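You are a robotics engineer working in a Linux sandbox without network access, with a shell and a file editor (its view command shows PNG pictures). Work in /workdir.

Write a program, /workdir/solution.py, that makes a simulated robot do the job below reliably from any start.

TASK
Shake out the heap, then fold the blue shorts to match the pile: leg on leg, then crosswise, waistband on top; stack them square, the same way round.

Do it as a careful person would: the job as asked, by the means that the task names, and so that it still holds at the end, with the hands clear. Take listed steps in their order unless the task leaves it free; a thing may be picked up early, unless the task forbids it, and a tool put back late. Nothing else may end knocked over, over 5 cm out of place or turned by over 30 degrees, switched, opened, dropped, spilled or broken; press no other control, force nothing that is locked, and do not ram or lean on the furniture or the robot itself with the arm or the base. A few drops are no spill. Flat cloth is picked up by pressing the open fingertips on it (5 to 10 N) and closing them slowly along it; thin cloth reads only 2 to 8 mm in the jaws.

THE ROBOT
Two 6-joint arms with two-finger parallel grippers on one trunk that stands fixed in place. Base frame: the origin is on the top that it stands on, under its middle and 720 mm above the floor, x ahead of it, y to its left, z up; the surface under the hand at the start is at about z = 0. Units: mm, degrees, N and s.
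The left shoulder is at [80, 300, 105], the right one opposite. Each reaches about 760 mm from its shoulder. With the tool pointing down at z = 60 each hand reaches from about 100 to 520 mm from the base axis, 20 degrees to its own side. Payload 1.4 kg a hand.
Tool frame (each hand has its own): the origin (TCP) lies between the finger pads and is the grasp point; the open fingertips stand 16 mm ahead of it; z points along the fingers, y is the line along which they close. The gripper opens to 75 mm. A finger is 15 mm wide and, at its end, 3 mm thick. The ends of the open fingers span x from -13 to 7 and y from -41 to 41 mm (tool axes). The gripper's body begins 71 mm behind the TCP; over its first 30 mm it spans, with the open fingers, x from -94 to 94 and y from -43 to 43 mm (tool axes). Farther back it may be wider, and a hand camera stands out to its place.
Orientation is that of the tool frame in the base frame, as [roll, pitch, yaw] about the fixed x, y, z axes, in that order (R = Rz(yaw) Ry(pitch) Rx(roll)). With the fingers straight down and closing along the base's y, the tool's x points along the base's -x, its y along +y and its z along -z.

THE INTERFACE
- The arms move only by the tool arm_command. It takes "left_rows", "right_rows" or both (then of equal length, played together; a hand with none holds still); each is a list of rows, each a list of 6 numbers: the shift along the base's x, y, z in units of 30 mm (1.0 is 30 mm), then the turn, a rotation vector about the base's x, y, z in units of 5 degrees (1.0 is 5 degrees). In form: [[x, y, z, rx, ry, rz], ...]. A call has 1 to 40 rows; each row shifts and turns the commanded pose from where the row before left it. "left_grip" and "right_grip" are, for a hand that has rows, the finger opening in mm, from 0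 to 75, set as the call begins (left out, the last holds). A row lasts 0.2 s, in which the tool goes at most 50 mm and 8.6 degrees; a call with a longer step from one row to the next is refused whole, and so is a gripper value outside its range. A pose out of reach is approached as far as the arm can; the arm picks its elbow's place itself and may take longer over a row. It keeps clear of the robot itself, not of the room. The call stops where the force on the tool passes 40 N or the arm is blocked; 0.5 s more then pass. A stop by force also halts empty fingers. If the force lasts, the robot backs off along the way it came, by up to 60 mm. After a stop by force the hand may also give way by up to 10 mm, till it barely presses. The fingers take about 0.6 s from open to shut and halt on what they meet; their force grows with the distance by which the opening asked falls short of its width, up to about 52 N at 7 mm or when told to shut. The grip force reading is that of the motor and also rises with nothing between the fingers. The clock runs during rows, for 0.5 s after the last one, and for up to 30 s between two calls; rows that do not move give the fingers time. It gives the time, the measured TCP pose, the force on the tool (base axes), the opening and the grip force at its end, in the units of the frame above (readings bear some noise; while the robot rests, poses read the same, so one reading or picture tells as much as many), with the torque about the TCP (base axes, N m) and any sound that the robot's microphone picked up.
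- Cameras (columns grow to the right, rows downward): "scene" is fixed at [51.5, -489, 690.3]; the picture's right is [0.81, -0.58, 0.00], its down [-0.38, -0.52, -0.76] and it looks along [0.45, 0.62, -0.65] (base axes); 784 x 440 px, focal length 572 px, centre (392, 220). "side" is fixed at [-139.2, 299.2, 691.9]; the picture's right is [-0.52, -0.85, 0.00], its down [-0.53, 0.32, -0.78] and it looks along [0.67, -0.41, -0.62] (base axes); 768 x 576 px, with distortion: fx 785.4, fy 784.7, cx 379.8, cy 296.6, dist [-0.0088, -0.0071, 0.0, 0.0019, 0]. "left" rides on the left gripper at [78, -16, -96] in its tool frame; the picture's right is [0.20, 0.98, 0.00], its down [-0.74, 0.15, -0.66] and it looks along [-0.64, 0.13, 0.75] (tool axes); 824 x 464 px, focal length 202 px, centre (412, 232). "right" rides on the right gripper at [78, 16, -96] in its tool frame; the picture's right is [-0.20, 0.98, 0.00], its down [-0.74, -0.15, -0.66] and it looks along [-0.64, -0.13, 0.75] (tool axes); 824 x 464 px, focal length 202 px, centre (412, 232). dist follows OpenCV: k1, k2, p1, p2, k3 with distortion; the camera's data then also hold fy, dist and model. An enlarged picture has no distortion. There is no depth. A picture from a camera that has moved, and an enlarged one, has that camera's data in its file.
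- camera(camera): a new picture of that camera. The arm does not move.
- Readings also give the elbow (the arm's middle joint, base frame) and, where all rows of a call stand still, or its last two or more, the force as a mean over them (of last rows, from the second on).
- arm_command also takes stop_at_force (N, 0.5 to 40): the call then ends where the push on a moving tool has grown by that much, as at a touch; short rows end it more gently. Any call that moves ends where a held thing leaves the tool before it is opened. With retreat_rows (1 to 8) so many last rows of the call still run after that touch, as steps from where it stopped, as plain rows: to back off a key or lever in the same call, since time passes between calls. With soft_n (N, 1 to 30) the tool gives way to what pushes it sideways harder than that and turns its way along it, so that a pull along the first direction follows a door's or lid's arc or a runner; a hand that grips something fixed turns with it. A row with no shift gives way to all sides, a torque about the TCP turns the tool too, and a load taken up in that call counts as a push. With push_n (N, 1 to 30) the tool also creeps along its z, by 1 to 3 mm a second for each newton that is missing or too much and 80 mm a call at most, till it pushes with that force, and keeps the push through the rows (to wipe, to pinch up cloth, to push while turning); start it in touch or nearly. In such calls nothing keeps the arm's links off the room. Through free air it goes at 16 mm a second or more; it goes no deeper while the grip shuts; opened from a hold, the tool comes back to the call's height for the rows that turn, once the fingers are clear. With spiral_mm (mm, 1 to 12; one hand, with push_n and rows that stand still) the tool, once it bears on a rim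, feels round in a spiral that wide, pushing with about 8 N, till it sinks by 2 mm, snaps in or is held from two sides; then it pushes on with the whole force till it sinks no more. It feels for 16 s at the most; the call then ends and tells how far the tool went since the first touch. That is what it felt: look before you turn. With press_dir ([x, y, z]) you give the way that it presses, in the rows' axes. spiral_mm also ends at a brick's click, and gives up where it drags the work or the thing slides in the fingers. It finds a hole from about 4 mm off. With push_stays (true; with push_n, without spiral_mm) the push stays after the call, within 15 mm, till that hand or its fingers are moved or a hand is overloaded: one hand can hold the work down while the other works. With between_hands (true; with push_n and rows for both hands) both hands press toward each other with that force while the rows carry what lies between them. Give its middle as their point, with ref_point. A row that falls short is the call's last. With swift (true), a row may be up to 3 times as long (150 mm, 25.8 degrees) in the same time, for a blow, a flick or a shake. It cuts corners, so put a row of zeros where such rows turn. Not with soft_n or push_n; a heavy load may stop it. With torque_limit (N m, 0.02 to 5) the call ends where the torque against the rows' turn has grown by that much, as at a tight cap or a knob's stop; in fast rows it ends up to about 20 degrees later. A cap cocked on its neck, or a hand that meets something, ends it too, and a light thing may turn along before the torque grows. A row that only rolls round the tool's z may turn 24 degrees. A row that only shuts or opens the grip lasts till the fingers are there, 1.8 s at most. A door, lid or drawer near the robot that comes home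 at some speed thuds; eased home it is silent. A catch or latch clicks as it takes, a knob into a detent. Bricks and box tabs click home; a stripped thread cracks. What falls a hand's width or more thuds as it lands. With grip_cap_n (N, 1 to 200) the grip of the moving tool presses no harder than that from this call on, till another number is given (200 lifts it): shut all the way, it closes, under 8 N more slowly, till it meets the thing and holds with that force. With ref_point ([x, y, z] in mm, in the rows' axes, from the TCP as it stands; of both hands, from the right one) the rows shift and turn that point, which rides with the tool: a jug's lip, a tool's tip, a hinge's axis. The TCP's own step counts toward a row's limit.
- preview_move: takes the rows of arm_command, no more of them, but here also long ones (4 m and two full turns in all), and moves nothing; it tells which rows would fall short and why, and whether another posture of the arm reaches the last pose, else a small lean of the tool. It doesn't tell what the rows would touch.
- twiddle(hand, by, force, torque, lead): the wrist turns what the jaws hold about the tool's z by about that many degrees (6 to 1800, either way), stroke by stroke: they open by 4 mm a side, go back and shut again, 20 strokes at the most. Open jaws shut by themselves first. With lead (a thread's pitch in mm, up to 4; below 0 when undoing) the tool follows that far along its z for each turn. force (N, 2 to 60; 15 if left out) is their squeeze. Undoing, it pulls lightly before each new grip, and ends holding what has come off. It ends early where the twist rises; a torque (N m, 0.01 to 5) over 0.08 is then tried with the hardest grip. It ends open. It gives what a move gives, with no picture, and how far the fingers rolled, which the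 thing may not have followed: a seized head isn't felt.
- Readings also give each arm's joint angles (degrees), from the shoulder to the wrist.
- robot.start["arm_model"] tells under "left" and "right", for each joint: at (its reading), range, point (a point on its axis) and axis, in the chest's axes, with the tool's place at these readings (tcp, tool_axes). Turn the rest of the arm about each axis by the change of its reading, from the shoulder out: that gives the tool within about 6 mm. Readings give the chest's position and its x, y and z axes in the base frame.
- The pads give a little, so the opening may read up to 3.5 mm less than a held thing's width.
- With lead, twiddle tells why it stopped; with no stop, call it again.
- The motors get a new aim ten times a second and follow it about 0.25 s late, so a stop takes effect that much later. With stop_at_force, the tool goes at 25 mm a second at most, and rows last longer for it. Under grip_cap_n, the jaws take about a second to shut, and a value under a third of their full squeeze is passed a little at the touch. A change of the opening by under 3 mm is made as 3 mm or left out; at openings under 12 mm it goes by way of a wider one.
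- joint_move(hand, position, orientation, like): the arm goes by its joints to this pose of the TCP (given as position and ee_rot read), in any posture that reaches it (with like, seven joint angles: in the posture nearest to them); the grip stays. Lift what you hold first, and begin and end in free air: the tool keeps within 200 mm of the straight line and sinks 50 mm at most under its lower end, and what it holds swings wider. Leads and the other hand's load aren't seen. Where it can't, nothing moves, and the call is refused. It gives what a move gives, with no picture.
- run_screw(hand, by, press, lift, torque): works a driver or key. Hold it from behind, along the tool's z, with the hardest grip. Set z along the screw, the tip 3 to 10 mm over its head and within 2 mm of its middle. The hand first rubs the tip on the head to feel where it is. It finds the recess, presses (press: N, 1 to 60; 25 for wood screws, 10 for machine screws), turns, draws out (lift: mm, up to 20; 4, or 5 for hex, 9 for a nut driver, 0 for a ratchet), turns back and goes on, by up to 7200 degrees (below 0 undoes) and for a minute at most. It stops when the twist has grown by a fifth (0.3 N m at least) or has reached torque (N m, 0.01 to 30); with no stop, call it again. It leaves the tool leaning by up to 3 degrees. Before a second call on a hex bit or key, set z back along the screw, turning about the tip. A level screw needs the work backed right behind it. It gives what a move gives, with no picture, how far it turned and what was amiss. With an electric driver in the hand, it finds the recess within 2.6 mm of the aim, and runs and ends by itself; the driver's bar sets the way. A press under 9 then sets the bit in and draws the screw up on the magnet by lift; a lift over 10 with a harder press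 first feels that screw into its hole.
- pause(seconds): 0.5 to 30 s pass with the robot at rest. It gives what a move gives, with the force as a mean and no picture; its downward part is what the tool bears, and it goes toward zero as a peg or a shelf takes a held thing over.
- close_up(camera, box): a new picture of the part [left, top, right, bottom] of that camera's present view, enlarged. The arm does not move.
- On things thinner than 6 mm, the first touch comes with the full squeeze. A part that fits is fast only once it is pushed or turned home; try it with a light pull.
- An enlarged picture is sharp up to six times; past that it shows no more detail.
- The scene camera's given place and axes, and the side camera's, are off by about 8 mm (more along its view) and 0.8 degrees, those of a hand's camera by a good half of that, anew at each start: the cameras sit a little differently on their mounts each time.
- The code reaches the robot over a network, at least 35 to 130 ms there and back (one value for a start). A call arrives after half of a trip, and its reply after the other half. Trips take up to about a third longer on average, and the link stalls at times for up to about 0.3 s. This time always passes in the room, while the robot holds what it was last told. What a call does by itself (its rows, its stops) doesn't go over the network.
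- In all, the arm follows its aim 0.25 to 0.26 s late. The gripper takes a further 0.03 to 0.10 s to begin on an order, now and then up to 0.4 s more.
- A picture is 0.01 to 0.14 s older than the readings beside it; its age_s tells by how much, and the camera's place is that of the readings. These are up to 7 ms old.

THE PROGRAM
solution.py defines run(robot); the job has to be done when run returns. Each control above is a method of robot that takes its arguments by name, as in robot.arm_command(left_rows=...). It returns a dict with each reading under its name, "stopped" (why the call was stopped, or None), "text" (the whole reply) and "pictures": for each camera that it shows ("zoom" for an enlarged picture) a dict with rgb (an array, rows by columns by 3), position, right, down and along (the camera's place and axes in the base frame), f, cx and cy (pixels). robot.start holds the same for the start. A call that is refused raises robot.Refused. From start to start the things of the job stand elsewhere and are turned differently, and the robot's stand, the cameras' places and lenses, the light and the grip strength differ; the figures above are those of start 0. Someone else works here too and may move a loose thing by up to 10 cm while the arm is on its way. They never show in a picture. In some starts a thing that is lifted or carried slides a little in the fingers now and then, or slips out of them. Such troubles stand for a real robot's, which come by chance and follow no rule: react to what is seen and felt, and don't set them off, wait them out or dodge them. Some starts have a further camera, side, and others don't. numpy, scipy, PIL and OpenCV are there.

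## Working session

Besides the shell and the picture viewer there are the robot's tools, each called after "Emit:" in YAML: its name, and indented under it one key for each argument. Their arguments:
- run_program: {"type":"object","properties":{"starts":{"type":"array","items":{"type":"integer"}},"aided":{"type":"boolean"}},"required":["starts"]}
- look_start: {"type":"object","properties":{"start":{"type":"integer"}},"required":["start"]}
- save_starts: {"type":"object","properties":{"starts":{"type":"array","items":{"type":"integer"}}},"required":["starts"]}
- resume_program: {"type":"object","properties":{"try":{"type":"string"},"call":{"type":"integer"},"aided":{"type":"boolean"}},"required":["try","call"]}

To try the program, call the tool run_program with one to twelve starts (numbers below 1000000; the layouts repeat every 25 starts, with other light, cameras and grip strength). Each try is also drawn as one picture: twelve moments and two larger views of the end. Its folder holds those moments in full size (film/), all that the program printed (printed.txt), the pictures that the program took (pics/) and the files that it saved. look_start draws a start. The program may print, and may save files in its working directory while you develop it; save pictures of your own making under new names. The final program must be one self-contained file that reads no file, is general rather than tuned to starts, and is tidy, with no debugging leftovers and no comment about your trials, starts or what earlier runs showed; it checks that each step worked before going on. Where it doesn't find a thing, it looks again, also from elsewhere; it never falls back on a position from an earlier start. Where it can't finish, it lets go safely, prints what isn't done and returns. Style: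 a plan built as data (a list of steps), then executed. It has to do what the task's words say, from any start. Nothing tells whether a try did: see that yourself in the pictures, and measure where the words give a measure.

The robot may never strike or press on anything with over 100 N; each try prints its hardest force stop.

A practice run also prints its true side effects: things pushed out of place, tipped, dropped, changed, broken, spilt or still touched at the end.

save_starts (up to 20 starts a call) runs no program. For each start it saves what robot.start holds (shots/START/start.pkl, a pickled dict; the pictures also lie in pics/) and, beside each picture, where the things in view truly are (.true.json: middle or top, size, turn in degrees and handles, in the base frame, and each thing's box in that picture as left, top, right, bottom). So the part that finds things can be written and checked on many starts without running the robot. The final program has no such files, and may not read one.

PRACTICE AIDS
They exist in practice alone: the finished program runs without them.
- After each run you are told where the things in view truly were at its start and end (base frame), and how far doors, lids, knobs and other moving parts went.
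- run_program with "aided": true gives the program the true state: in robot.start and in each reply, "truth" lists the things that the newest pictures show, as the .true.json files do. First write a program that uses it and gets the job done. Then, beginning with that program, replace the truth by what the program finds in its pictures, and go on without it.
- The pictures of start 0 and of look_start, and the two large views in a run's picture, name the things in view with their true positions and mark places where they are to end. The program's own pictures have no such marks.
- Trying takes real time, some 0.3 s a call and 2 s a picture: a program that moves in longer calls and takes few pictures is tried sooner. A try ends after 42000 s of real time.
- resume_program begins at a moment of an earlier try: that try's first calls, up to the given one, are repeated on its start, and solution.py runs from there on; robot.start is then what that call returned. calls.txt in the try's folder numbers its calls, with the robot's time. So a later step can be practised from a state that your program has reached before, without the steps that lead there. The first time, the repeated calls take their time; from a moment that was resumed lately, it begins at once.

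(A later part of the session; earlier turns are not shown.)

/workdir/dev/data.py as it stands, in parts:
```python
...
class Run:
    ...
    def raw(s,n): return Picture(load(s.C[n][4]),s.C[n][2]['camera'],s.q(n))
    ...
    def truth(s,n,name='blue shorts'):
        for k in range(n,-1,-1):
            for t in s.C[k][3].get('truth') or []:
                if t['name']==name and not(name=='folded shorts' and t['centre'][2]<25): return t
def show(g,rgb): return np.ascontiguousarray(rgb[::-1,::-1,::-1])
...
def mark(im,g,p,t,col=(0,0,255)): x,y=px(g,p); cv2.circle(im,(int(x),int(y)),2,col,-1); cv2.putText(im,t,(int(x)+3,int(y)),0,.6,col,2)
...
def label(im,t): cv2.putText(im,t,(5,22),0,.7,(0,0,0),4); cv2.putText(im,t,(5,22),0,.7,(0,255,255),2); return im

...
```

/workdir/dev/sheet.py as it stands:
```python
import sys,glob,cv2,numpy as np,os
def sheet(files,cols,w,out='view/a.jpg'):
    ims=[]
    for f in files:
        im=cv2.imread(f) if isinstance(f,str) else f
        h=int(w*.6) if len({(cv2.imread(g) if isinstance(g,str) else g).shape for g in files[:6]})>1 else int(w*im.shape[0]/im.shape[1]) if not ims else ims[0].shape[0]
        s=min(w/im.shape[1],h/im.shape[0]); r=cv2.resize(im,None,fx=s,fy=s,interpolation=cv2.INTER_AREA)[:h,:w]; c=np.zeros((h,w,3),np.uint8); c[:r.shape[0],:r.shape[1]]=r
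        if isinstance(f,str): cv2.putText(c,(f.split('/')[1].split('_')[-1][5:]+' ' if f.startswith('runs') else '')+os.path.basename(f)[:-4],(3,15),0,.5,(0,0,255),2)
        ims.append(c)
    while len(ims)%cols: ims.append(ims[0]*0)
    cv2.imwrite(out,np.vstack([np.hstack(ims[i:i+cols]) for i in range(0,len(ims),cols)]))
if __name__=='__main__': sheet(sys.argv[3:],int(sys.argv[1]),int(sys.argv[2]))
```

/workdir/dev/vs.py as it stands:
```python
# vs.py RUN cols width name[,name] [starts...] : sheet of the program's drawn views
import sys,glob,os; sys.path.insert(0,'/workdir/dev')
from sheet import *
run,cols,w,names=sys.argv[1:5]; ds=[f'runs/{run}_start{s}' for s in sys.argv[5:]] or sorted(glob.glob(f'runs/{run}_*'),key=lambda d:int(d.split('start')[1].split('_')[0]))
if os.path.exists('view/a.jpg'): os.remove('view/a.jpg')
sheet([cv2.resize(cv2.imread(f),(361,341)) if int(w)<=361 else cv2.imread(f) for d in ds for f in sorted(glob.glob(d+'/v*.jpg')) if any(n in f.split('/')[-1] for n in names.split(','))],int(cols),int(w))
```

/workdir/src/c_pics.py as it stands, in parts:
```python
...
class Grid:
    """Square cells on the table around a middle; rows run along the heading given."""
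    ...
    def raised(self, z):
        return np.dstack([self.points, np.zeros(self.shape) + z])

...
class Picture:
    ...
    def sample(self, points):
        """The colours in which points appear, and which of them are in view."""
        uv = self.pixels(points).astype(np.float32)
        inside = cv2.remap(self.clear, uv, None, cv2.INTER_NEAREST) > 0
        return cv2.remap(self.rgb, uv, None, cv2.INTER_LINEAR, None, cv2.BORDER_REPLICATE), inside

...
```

Emit:
run_program:
  starts: [25,9,10,23,4,6,5,20,11,1,7,21]
  aided: true

```text
start 25: the program ran to its end; ended at 130 s after 83 calls; force stops 0; side effects: guest short pants is still touched; picture: runs/012_start25/film.png
truly, at the start (base frame, mm): blue shorts middle [412.0, 127.0, 34.0], its own corners (two of the hem, then the upper outer ends) [[454.0, 108.0, 1.0], [472.0, 237.0, 1.0], [370.0, 257.0, 5.0], [314.0, 117.0, 2.0]], the middle of its top edge [407.0, 205.0, 1.0], 18% lying open; folded shorts middle [438.0, -299.0, 34.0], turned 93.0 degrees; folded shorts middle [457.0, -297.0, 18.0], turned 91.0 degrees; clothes board middle [443.0, -302.0, 5.0], turned 92.0 degrees
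truly, at the end (base frame, mm): blue shorts middle [353.0, 92.0, 10.0], its own corners (two of the hem, then the upper outer ends) [[222.0, 357.0, 6.0], [368.0, 220.0, 1.0], [496.0, -132.0, 1.0], [183.0, -75.0, 30.0]], the middle of its top edge [359.0, -118.0, 5.0], 67% lying open; clothes board middle [443.0, -302.0, 5.0], turned 92.0 degrees; folded shorts middle [438.0, -299.0, 34.0], turned 93.0 degrees; folded shorts middle [457.0, -297.0, 18.0], turned 91.0 degrees; dining chair middle [-59.0, 0.0, -320.0], turned 92.0 degrees
the left hand holds no cloth

start 9: the program ran to its end; ended at 127 s after 83 calls; force stops 0; side effects: none; picture: runs/012_start9/film.png
truly, at the start (base frame, mm): blue shorts middle [402.0, 141.0, 34.0], its own corners (two of the hem, then the upper outer ends) [[440.0, 114.0, 1.0], [484.0, 236.0, 1.0], [388.0, 277.0, 5.0], [305.0, 152.0, 2.0]], the middle of its top edge [414.0, 219.0, 1.0], 18% lying open; folded shorts middle [449.0, -299.0, 34.0], turned 91.0 degrees; folded shorts middle [469.0, -296.0, 18.0], turned 88.0 degrees; clothes board middle [453.0, -303.0, 5.0], turned 90.0 degrees
truly, at the end (base frame, mm): blue shorts middle [383.0, 119.0, 7.0], its own corners (two of the hem, then the upper outer ends) [[573.0, -105.0, 12.0], [618.0, 341.0, 8.0], [159.0, 287.0, 17.0], [164.0, -73.0, 4.0]], the middle of its top edge [148.0, 126.0, 2.0], 82% lying open; folded shorts middle [449.0, -299.0, 34.0], turned 91.0 degrees; folded shorts middle [469.0, -296.0, 18.0], turned 88.0 degrees; clothes board middle [453.0, -303.0, 5.0], turned 90.0 degrees
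the cloth is out of reach

start 10: the program ran to its end; ended at 217 s after 144 calls; force stops 0; side effects: none; picture: runs/012_start10/film.png
truly, at the start (base frame, mm): blue shorts middle [437.0, 148.0, 34.0], its own corners (two of the hem, then the upper outer ends) [[476.0, 123.0, 1.0], [512.0, 248.0, 1.0], [414.0, 283.0, 5.0], [339.0, 153.0, 2.0]], the middle of its top edge [443.0, 226.0, 1.0], 18% lying open; folded shorts middle [450.0, -295.0, 34.0], turned 93.0 degrees; folded shorts middle [469.0, -293.0, 18.0], turned 90.0 degrees; clothes board middle [454.0, -298.0, 5.0], turned 92.0 degrees
truly, at the end (base frame, mm): blue shorts middle [385.0, -358.0, 52.0], its own corners (two of the hem, then the upper outer ends) [[287.0, -209.0, 26.0], [426.0, -230.0, 46.0], [318.0, -419.0, 88.0], [232.0, -408.0, 5.0]], the middle of its top edge [243.0, -277.0, 47.0], 34% lying open; table gas stove middle [80.0, -720.0, 50.0], turned -90.0 degrees; folded shorts middle [450.0, -295.0, 34.0], turned 93.0 degrees; folded shorts middle [469.0, -293.0, 18.0], turned 90.0 degrees; clothes board middle [454.0, -298.0, 5.0], turned 92.0 degrees; clay pot middle [450.0, -780.0, 43.0], turned 90.0 degrees

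start 23: the program ran to its end; ended at 187 s after 121 calls; force stops 0; side effects: none; picture: runs/012_start23/film.png
truly, at the start (base frame, mm): blue shorts middle [423.0, 211.0, 34.0], its own corners (two of the hem, then the upper outer ends) [[469.0, 217.0, 1.0], [414.0, 335.0, 1.0], [318.0, 297.0, 5.0], [347.0, 150.0, 2.0]], the middle of its top edge [377.0, 274.0, 1.0], 18% lying open; folded shorts middle [439.0, -284.0, 34.0], turned 90.0 degrees; folded shorts middle [459.0, -283.0, 18.0], turned 87.0 degrees; clothes board middle [443.0, -288.0, 5.0], turned 89.0 degrees; clay pot middle [450.0, -680.0, 43.0], turned 90.0 degrees
truly, at the end (base frame, mm): blue shorts middle [399.0, -366.0, 58.0], its own corners (two of the hem, then the upper outer ends) [[329.0, -249.0, 44.0], [437.0, -198.0, 44.0], [380.0, -325.0, 84.0], [289.0, -398.0, 43.0]], the middle of its top edge [366.0, -461.0, 62.0], 30% lying open; table gas stove middle [80.0, -620.0, 50.0], turned -90.0 degrees; clay pot middle [450.0, -680.0, 43.0], turned 90.0 degrees; table gas stove cartridge cover middle [72.0, -740.0, 92.0], turned to -0.0 degrees (shut 0.0, open 110.0); folded shorts middle [439.0, -284.0, 34.0], turned 90.0 degrees; folded shorts middle [459.0, -283.0, 18.0], turned 87.0 degrees; clothes board middle [443.0, -288.0, 5.0], turned 89.0 degrees
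truly, parts that move: table gas stove cartridge cover turns from 0 (shut) to 110 (open) degrees: -0 at the start, -0 to -0 on the way, -0 at the end

start 4: the program ran to its end; ended at 187 s after 129 calls; force stops 0; side effects: guest short pants is still touched; picture: runs/012_start4/film.png
truly, at the start (base frame, mm): blue shorts middle [409.0, 94.0, 34.0], its own corners (two of the hem, then the upper outer ends) [[453.0, 77.0, 1.0], [462.0, 207.0, 1.0], [358.0, 220.0, 5.0], [313.0, 77.0, 2.0]], the middle of its top edge [399.0, 171.0, 1.0], 18% lying open; folded shorts middle [433.0, -359.0, 34.0], turned 89.0 degrees; folded shorts middle [453.0, -360.0, 18.0], turned 86.0 degrees; clothes board middle [437.0, -363.0, 5.0], turned 88.0 degrees
truly, at the end (base frame, mm): blue shorts middle [378.0, 80.0, 11.0], its own corners (two of the hem, then the upper outer ends) [[530.0, -175.0, 6.0], [412.0, 38.0, 2.0], [280.0, 291.0, 15.0], [376.0, 262.0, 20.0]], the middle of its top edge [193.0, 228.0, 11.0], 48% lying open; clothes board middle [437.0, -363.0, 5.0], turned 88.0 degrees; folded shorts middle [433.0, -359.0, 34.0], turned 89.0 degrees; folded shorts middle [453.0, -360.0, 18.0], turned 86.0 degrees
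the left hand holds no cloth

start 6: the program ran to its end; ended at 100 s after 63 calls; force stops 0; side effects: none; picture: runs/012_start6/film.png
truly, at the start (base frame, mm): blue shorts middle [399.0, 113.0, 34.0], its own corners (two of the hem, then the upper outer ends) [[440.0, 91.0, 1.0], [467.0, 218.0, 1.0], [367.0, 246.0, 5.0], [301.0, 111.0, 2.0]], the middle of its top edge [401.0, 191.0, 1.0], 18% lying open; folded shorts middle [441.0, -354.0, 34.0], turned 97.0 degrees; folded shorts middle [459.0, -355.0, 18.0], turned 94.0 degrees; clothes board middle [446.0, -358.0, 5.0], turned 96.0 degrees
truly, at the end (base frame, mm): blue shorts middle [261.0, 122.0, 15.0], its own corners (two of the hem, then the upper outer ends) [[497.0, 159.0, 8.0], [211.0, 200.0, 1.0], [405.0, 67.0, 2.0], [148.0, -114.0, 13.0]], the middle of its top edge [306.0, -17.0, 1.0], 39% lying open; folded shorts middle [441.0, -354.0, 34.0], turned 97.0 degrees; folded shorts middle [459.0, -355.0, 18.0], turned 94.0 degrees; clothes board middle [446.0, -358.0, 5.0], turned 96.0 degrees
truly, parts that move: table gas stove cartridge cover turns from 0 (shut) to 110 (open) degrees: -0 at the start, -0 to -0 on the way, -0 at the end

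start 5: the program ran to its end; ended at 118 s after 72 calls; force stops 0; side effects: none; picture: runs/012_start5/film.png
truly, at the start (base frame, mm): blue shorts middle [441.0, 187.0, 34.0], its own corners (two of the hem, then the upper outer ends) [[485.0, 170.0, 1.0], [494.0, 299.0, 1.0], [391.0, 313.0, 5.0], [344.0, 171.0, 2.0]], the middle of its top edge [432.0, 264.0, 1.0], 18% lying open; folded shorts middle [404.0, -276.0, 34.0], turned 93.0 degrees; folded shorts middle [423.0, -274.0, 18.0], turned 90.0 degrees; clothes board middle [408.0, -280.0, 5.0], turned 92.0 degrees; clay pot middle [400.0, -730.0, 43.0], turned 90.0 degrees
truly, at the end (base frame, mm): blue shorts middle [267.0, 235.0, 15.0], its own corners (two of the hem, then the upper outer ends) [[389.0, 225.0, 30.0], [507.0, 266.0, 15.0], [358.0, 159.0, 10.0], [164.0, 5.0, 10.0]], the middle of its top edge [287.0, 133.0, 9.0], 36% lying open; folded shorts middle [404.0, -276.0, 34.0], turned 93.0 degrees; folded shorts middle [423.0, -274.0, 18.0], turned 90.0 degrees; clothes board middle [408.0, -280.0, 5.0], turned 92.0 degrees
truly, parts that move: table gas stove cartridge cover turns from 0 (shut) to 110 (open) degrees: -0 at the start, -0 to -0 on the way, -0 at the end

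start 20: the program ran to its end; ended at 117 s after 71 calls; force stops 0; side effects: none; picture: runs/012_start20/film.png
truly, at the start (base frame, mm): blue shorts middle [472.0, 200.0, 34.0], its own corners (two of the hem, then the upper outer ends) [[517.0, 189.0, 1.0], [510.0, 319.0, 1.0], [406.0, 319.0, 5.0], [378.0, 172.0, 2.0]], the middle of its top edge [452.0, 276.0, 1.0], 18% lying open; folded shorts middle [394.0, -249.0, 34.0], turned 89.0 degrees; folded shorts middle [414.0, -249.0, 18.0], turned 87.0 degrees; clothes board middle [398.0, -253.0, 5.0], turned 88.0 degrees; clay pot middle [400.0, -730.0, 43.0], turned 90.0 degrees
truly, at the end (base frame, mm): blue shorts middle [249.0, 263.0, 19.0], its own corners (two of the hem, then the upper outer ends) [[380.0, 293.0, 16.0], [201.0, 458.0, 0.0], [251.0, 193.0, 1.0], [169.0, 12.0, 7.0]], the middle of its top edge [263.0, 103.0, 3.0], 30% lying open; folded shorts middle [394.0, -249.0, 34.0], turned 89.0 degrees; folded shorts middle [414.0, -249.0, 18.0], turned 87.0 degrees; clothes board middle [398.0, -253.0, 5.0], turned 88.0 degrees
truly, parts that move: table gas stove cartridge cover turns from 0 (shut) to 110 (open) degrees: -0 at the start, -0 to -0 on the way, -0 at the end

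start 11: the program ran to its end; ended at 171 s after 109 calls; force stops 0; side effects: guest short pants is still touched; picture: runs/012_start11/film.png
truly, at the start (base frame, mm): blue shorts middle [462.0, 167.0, 34.0], its own corners (two of the hem, then the upper outer ends) [[508.0, 167.0, 1.0], [471.0, 292.0, 1.0], [369.0, 267.0, 5.0], [377.0, 117.0, 2.0]], the middle of its top edge [425.0, 236.0, 1.0], 18% lying open; folded shorts middle [388.0, -271.0, 34.0], turned 94.0 degrees; folded shorts middle [407.0, -270.0, 18.0], turned 91.0 degrees; clothes board middle [393.0, -274.0, 5.0], turned 93.0 degrees; clay pot middle [400.0, -730.0, 43.0], turned 90.0 degrees
truly, at the end (base frame, mm): blue shorts middle [380.0, 139.0, 15.0], its own corners (two of the hem, then the upper outer ends) [[373.0, 249.0, 3.0], [487.0, -78.0, 2.0], [286.0, 26.0, 18.0], [201.0, 303.0, 8.0]], the middle of its top edge [214.0, 127.0, 2.0], 53% lying open; clothes board middle [393.0, -274.0, 5.0], turned 93.0 degrees; folded shorts middle [388.0, -271.0, 34.0], turned 94.0 degrees; folded shorts middle [407.0, -270.0, 18.0], turned 91.0 degrees
the left hand holds no cloth

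start 1: the program ran to its end; ended at 114 s after 72 calls; force stops 0; side effects: none; picture: runs/012_start1/film.png
truly, at the start (base frame, mm): blue shorts middle [326.0, 227.0, 34.0], its own corners (two of the hem, then the upper outer ends) [[363.0, 198.0, 1.0], [409.0, 320.0, 1.0], [314.0, 362.0, 5.0], [229.0, 239.0, 2.0]], the middle of its top edge [339.0, 304.0, 1.0], 18% lying open; folded shorts middle [329.0, -240.0, 34.0], turned 92.0 degrees; folded shorts middle [348.0, -238.0, 18.0], turned 90.0 degrees; clothes board middle [333.0, -244.0, 5.0], turned 91.0 degrees; clay pot middle [350.0, -680.0, 43.0], turned 90.0 degrees
truly, at the end (base frame, mm): blue shorts middle [249.0, 257.0, 18.0], its own corners (two of the hem, then the upper outer ends) [[313.0, 410.0, 2.0], [439.0, 306.0, 2.0], [310.0, 133.0, 2.0], [178.0, 20.0, 6.0]], the middle of its top edge [246.0, 126.0, 6.0], 32% lying open; folded shorts middle [329.0, -240.0, 34.0], turned 92.0 degrees; folded shorts middle [348.0, -238.0, 18.0], turned 90.0 degrees; clothes board middle [333.0, -244.0, 5.0], turned 91.0 degrees
truly, parts that move: table gas stove gas valve slides from 0 (shut) to 14 (open) mm: -0 at the start, -0 to -0 on the way, -0 at the end

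start 7: the program ran to its end; ended at 142 s after 86 calls; force stops 0; side effects: guest short pants is still touched; picture: runs/012_start7/film.png
truly, at the start (base frame, mm): blue shorts middle [342.0, 94.0, 34.0], its own corners (two of the hem, then the upper outer ends) [[389.0, 92.0, 1.0], [355.0, 218.0, 1.0], [253.0, 197.0, 5.0], [256.0, 47.0, 2.0]], the middle of its top edge [308.0, 164.0, 1.0], 18% lying open; folded shorts middle [338.0, -361.0, 34.0], turned 94.0 degrees; clothes board middle [342.0, -365.0, 5.0], turned 92.0 degrees
truly, at the end (base frame, mm): blue shorts middle [348.0, 35.0, 9.0], its own corners (two of the hem, then the upper outer ends) [[259.0, 292.0, 4.0], [408.0, 169.0, 2.0], [458.0, -184.0, 1.0], [164.0, -128.0, 24.0]], the middle of its top edge [335.0, -180.0, 2.0], 66% lying open; clothes board middle [343.0, -366.0, 5.0], turned 92.0 degrees; folded shorts middle [339.0, -362.0, 34.0], turned 94.0 degrees; folded shorts middle [358.0, -361.0, 18.0], turned 91.0 degrees
the left hand holds no cloth

start 21: the program ran to its end; ended at 207 s after 126 calls; force stops 0; side effects: none; picture: runs/012_start21/film.png
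truly, at the start (base frame, mm): blue shorts middle [369.0, 210.0, 34.0], its own corners (two of the hem, then the upper outer ends) [[415.0, 201.0, 1.0], [402.0, 331.0, 1.0], [298.0, 327.0, 5.0], [276.0, 178.0, 2.0]], the middle of its top edge [346.0, 285.0, 1.0], 18% lying open; folded shorts middle [300.0, -274.0, 34.0], turned 91.0 degrees; folded shorts middle [319.0, -271.0, 18.0], turned 89.0 degrees; clothes board middle [304.0, -278.0, 5.0], turned 90.0 degrees
truly, at the end (base frame, mm): blue shorts middle [289.0, -333.0, 56.0], its own corners (two of the hem, then the upper outer ends) [[275.0, -406.0, 44.0], [238.0, -194.0, 44.0], [181.0, -298.0, 52.0], [289.0, -405.0, 61.0]], the middle of its top edge [215.0, -450.0, 48.0], 29% lying open; clay pot middle [300.0, -730.0, 43.0], turned 90.0 degrees; folded shorts middle [300.0, -274.0, 34.0], turned 91.0 degrees; folded shorts middle [319.0, -271.0, 18.0], turned 89.0 degrees; clothes board middle [304.0, -278.0, 5.0], turned 90.0 degrees
```

```bash
cd /workdir; python3 dev/vs.py 012 7 270 trail 25 10 4 5 11 7 && cp view/a.jpg view/b.jpg && python3 dev/vs.py 012 7 270 trail 9 23 6 20 1 21
```

```text
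(no output)
```

View /workdir/view/b.jpg

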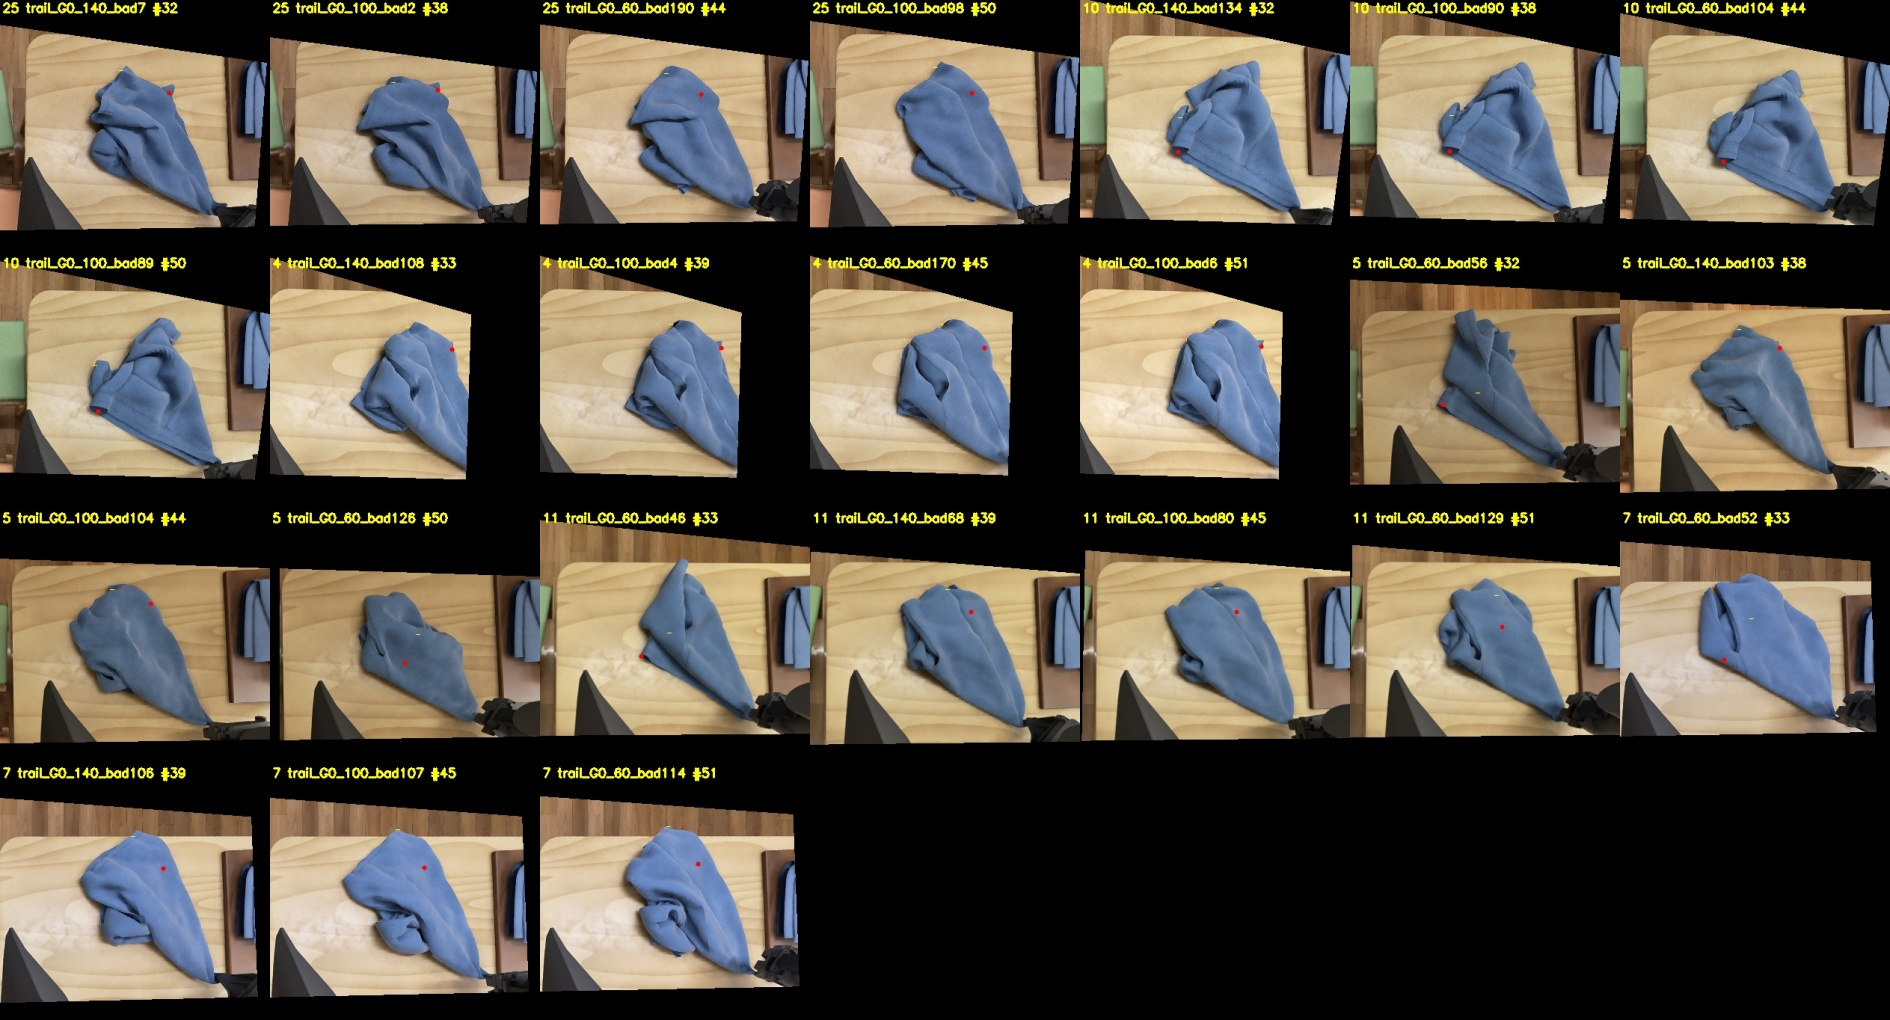

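View /workdir/view/a.jpg

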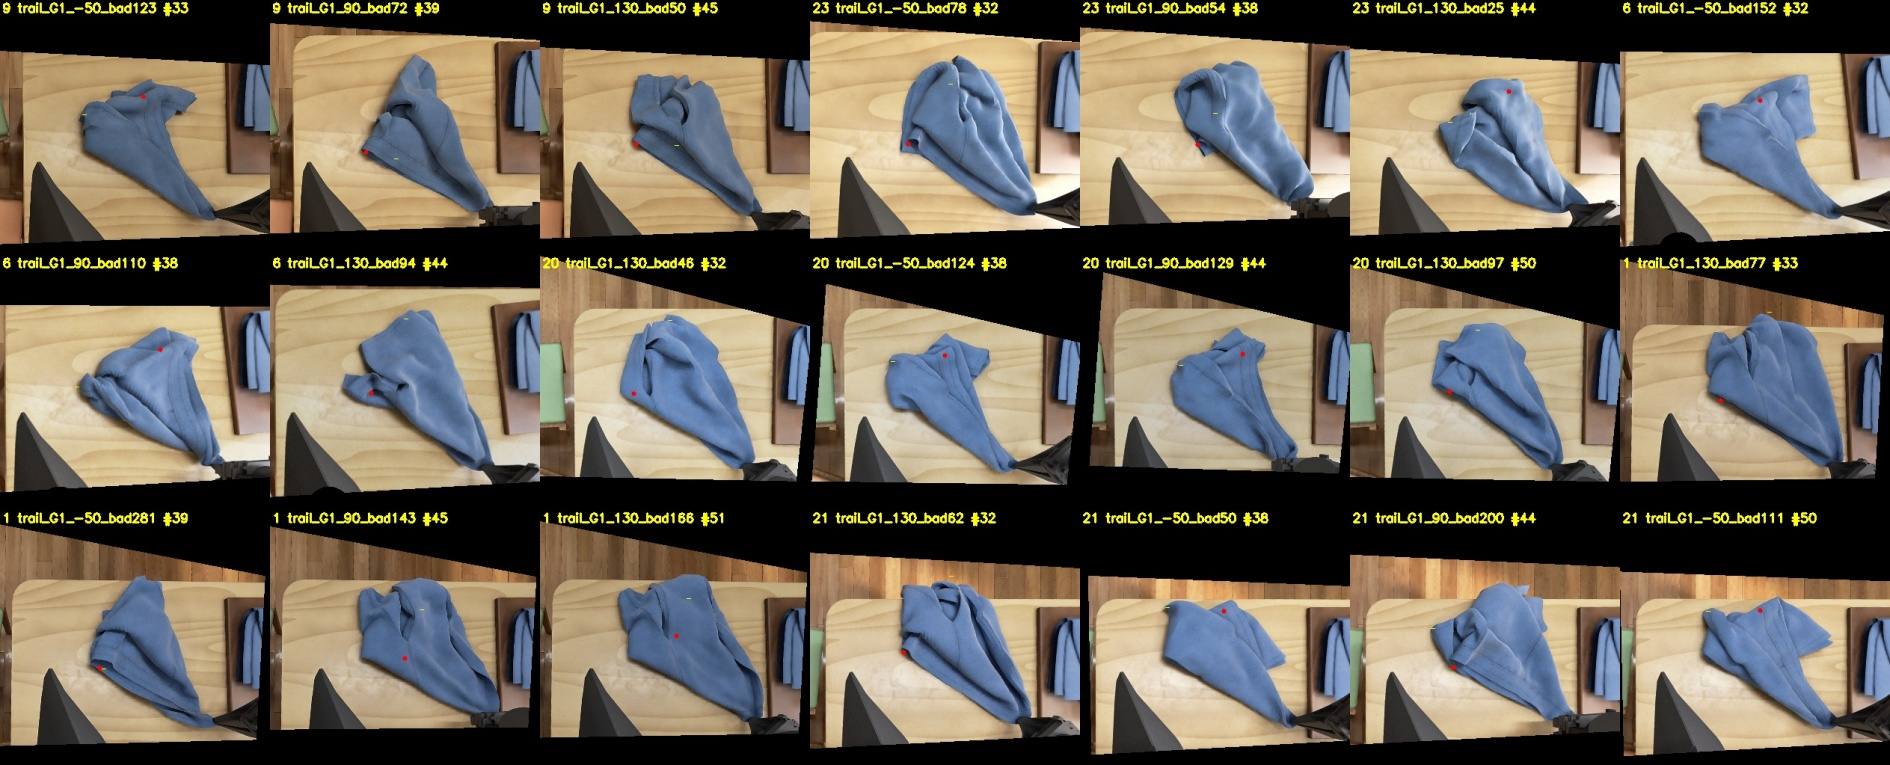

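```bash
cd /workdir && python3 dev/vs.py 012 6 310 spread,paired,half,end && cp view/a.jpg view/c.jpg; cat > /tmp/t.py <<'E'
import sys; sys.path.insert(0,'/workdir/dev')
from data import *
ims=[]
for s in [25,33,9]:
    R=Run('010',s); z=[n for n in R.zooms if n>19]; print(s,[(n,R.C[n][2]['camera']) for n in z])
    for n in [R.zooms[0]]+z[:3]:
        p=R.raw(n); g=Grid((400,100),(340,360),1.5) if n>40 else Grid((350,100),(210,222),1.); im=show(g,p.sample(g.raised(5))[0]); t=R.truth(n)
        for i,c in enumerate(t['own_corners']+[t['neck']]): mark(im,g,np.array(c),'0123M'[i])
        ims.append(cv2.resize(label(im,f'{s} #{n} {t["lies_open"]}'),(445,421)))
sheet(ims,4,420)
E
rm -f view/a.jpg; python3 /tmp/t.py; which gcc cc g++ clang tcc rustc; python3 -c "import numba" ; pip list 2>/dev/null | head -30
```

```text
25 [(33, 'left'), (54, 'left'), (56, 'right'), (81, 'left'), (83, 'right'), (102, 'left'), (104, 'right'), (128, 'left'), (130, 'right')]
33 [(32, 'left'), (55, 'left'), (57, 'right'), (83, 'left'), (85, 'right'), (102, 'left'), (104, 'right'), (129, 'left'), (131, 'right')]
9 [(31, 'right'), (54, 'left'), (56, 'right'), (82, 'left'), (84, 'right'), (103, 'left'), (105, 'right'), (130, 'left'), (132, 'right')]which: no gcc in (/usr/local/sbin:/usr/local/bin:/usr/sbin:/usr/bin:/sbin:/bin)
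which: no cc in (/usr/local/sbin:/usr/local/bin:/usr/sbin:/usr/bin:/sbin:/bin)
which: no g++ in (/usr/local/sbin:/usr/local/bin:/usr/sbin:/usr/bin:/sbin:/bin)
which: no clang in (/usr/local/sbin:/usr/local/bin:/usr/sbin:/usr/bin:/sbin:/bin)
which: no tcc in (/usr/local/sbin:/usr/local/bin:/usr/sbin:/usr/bin:/sbin:/bin)
which: no rustc in (/usr/local/sbin:/usr/local/bin:/usr/sbin:/usr/bin:/sbin:/bin)
Traceback (most recent call last):
  File "<string>", line 1, in <module>
    import numba
ModuleNotFoundError: No module named 'numba'
```

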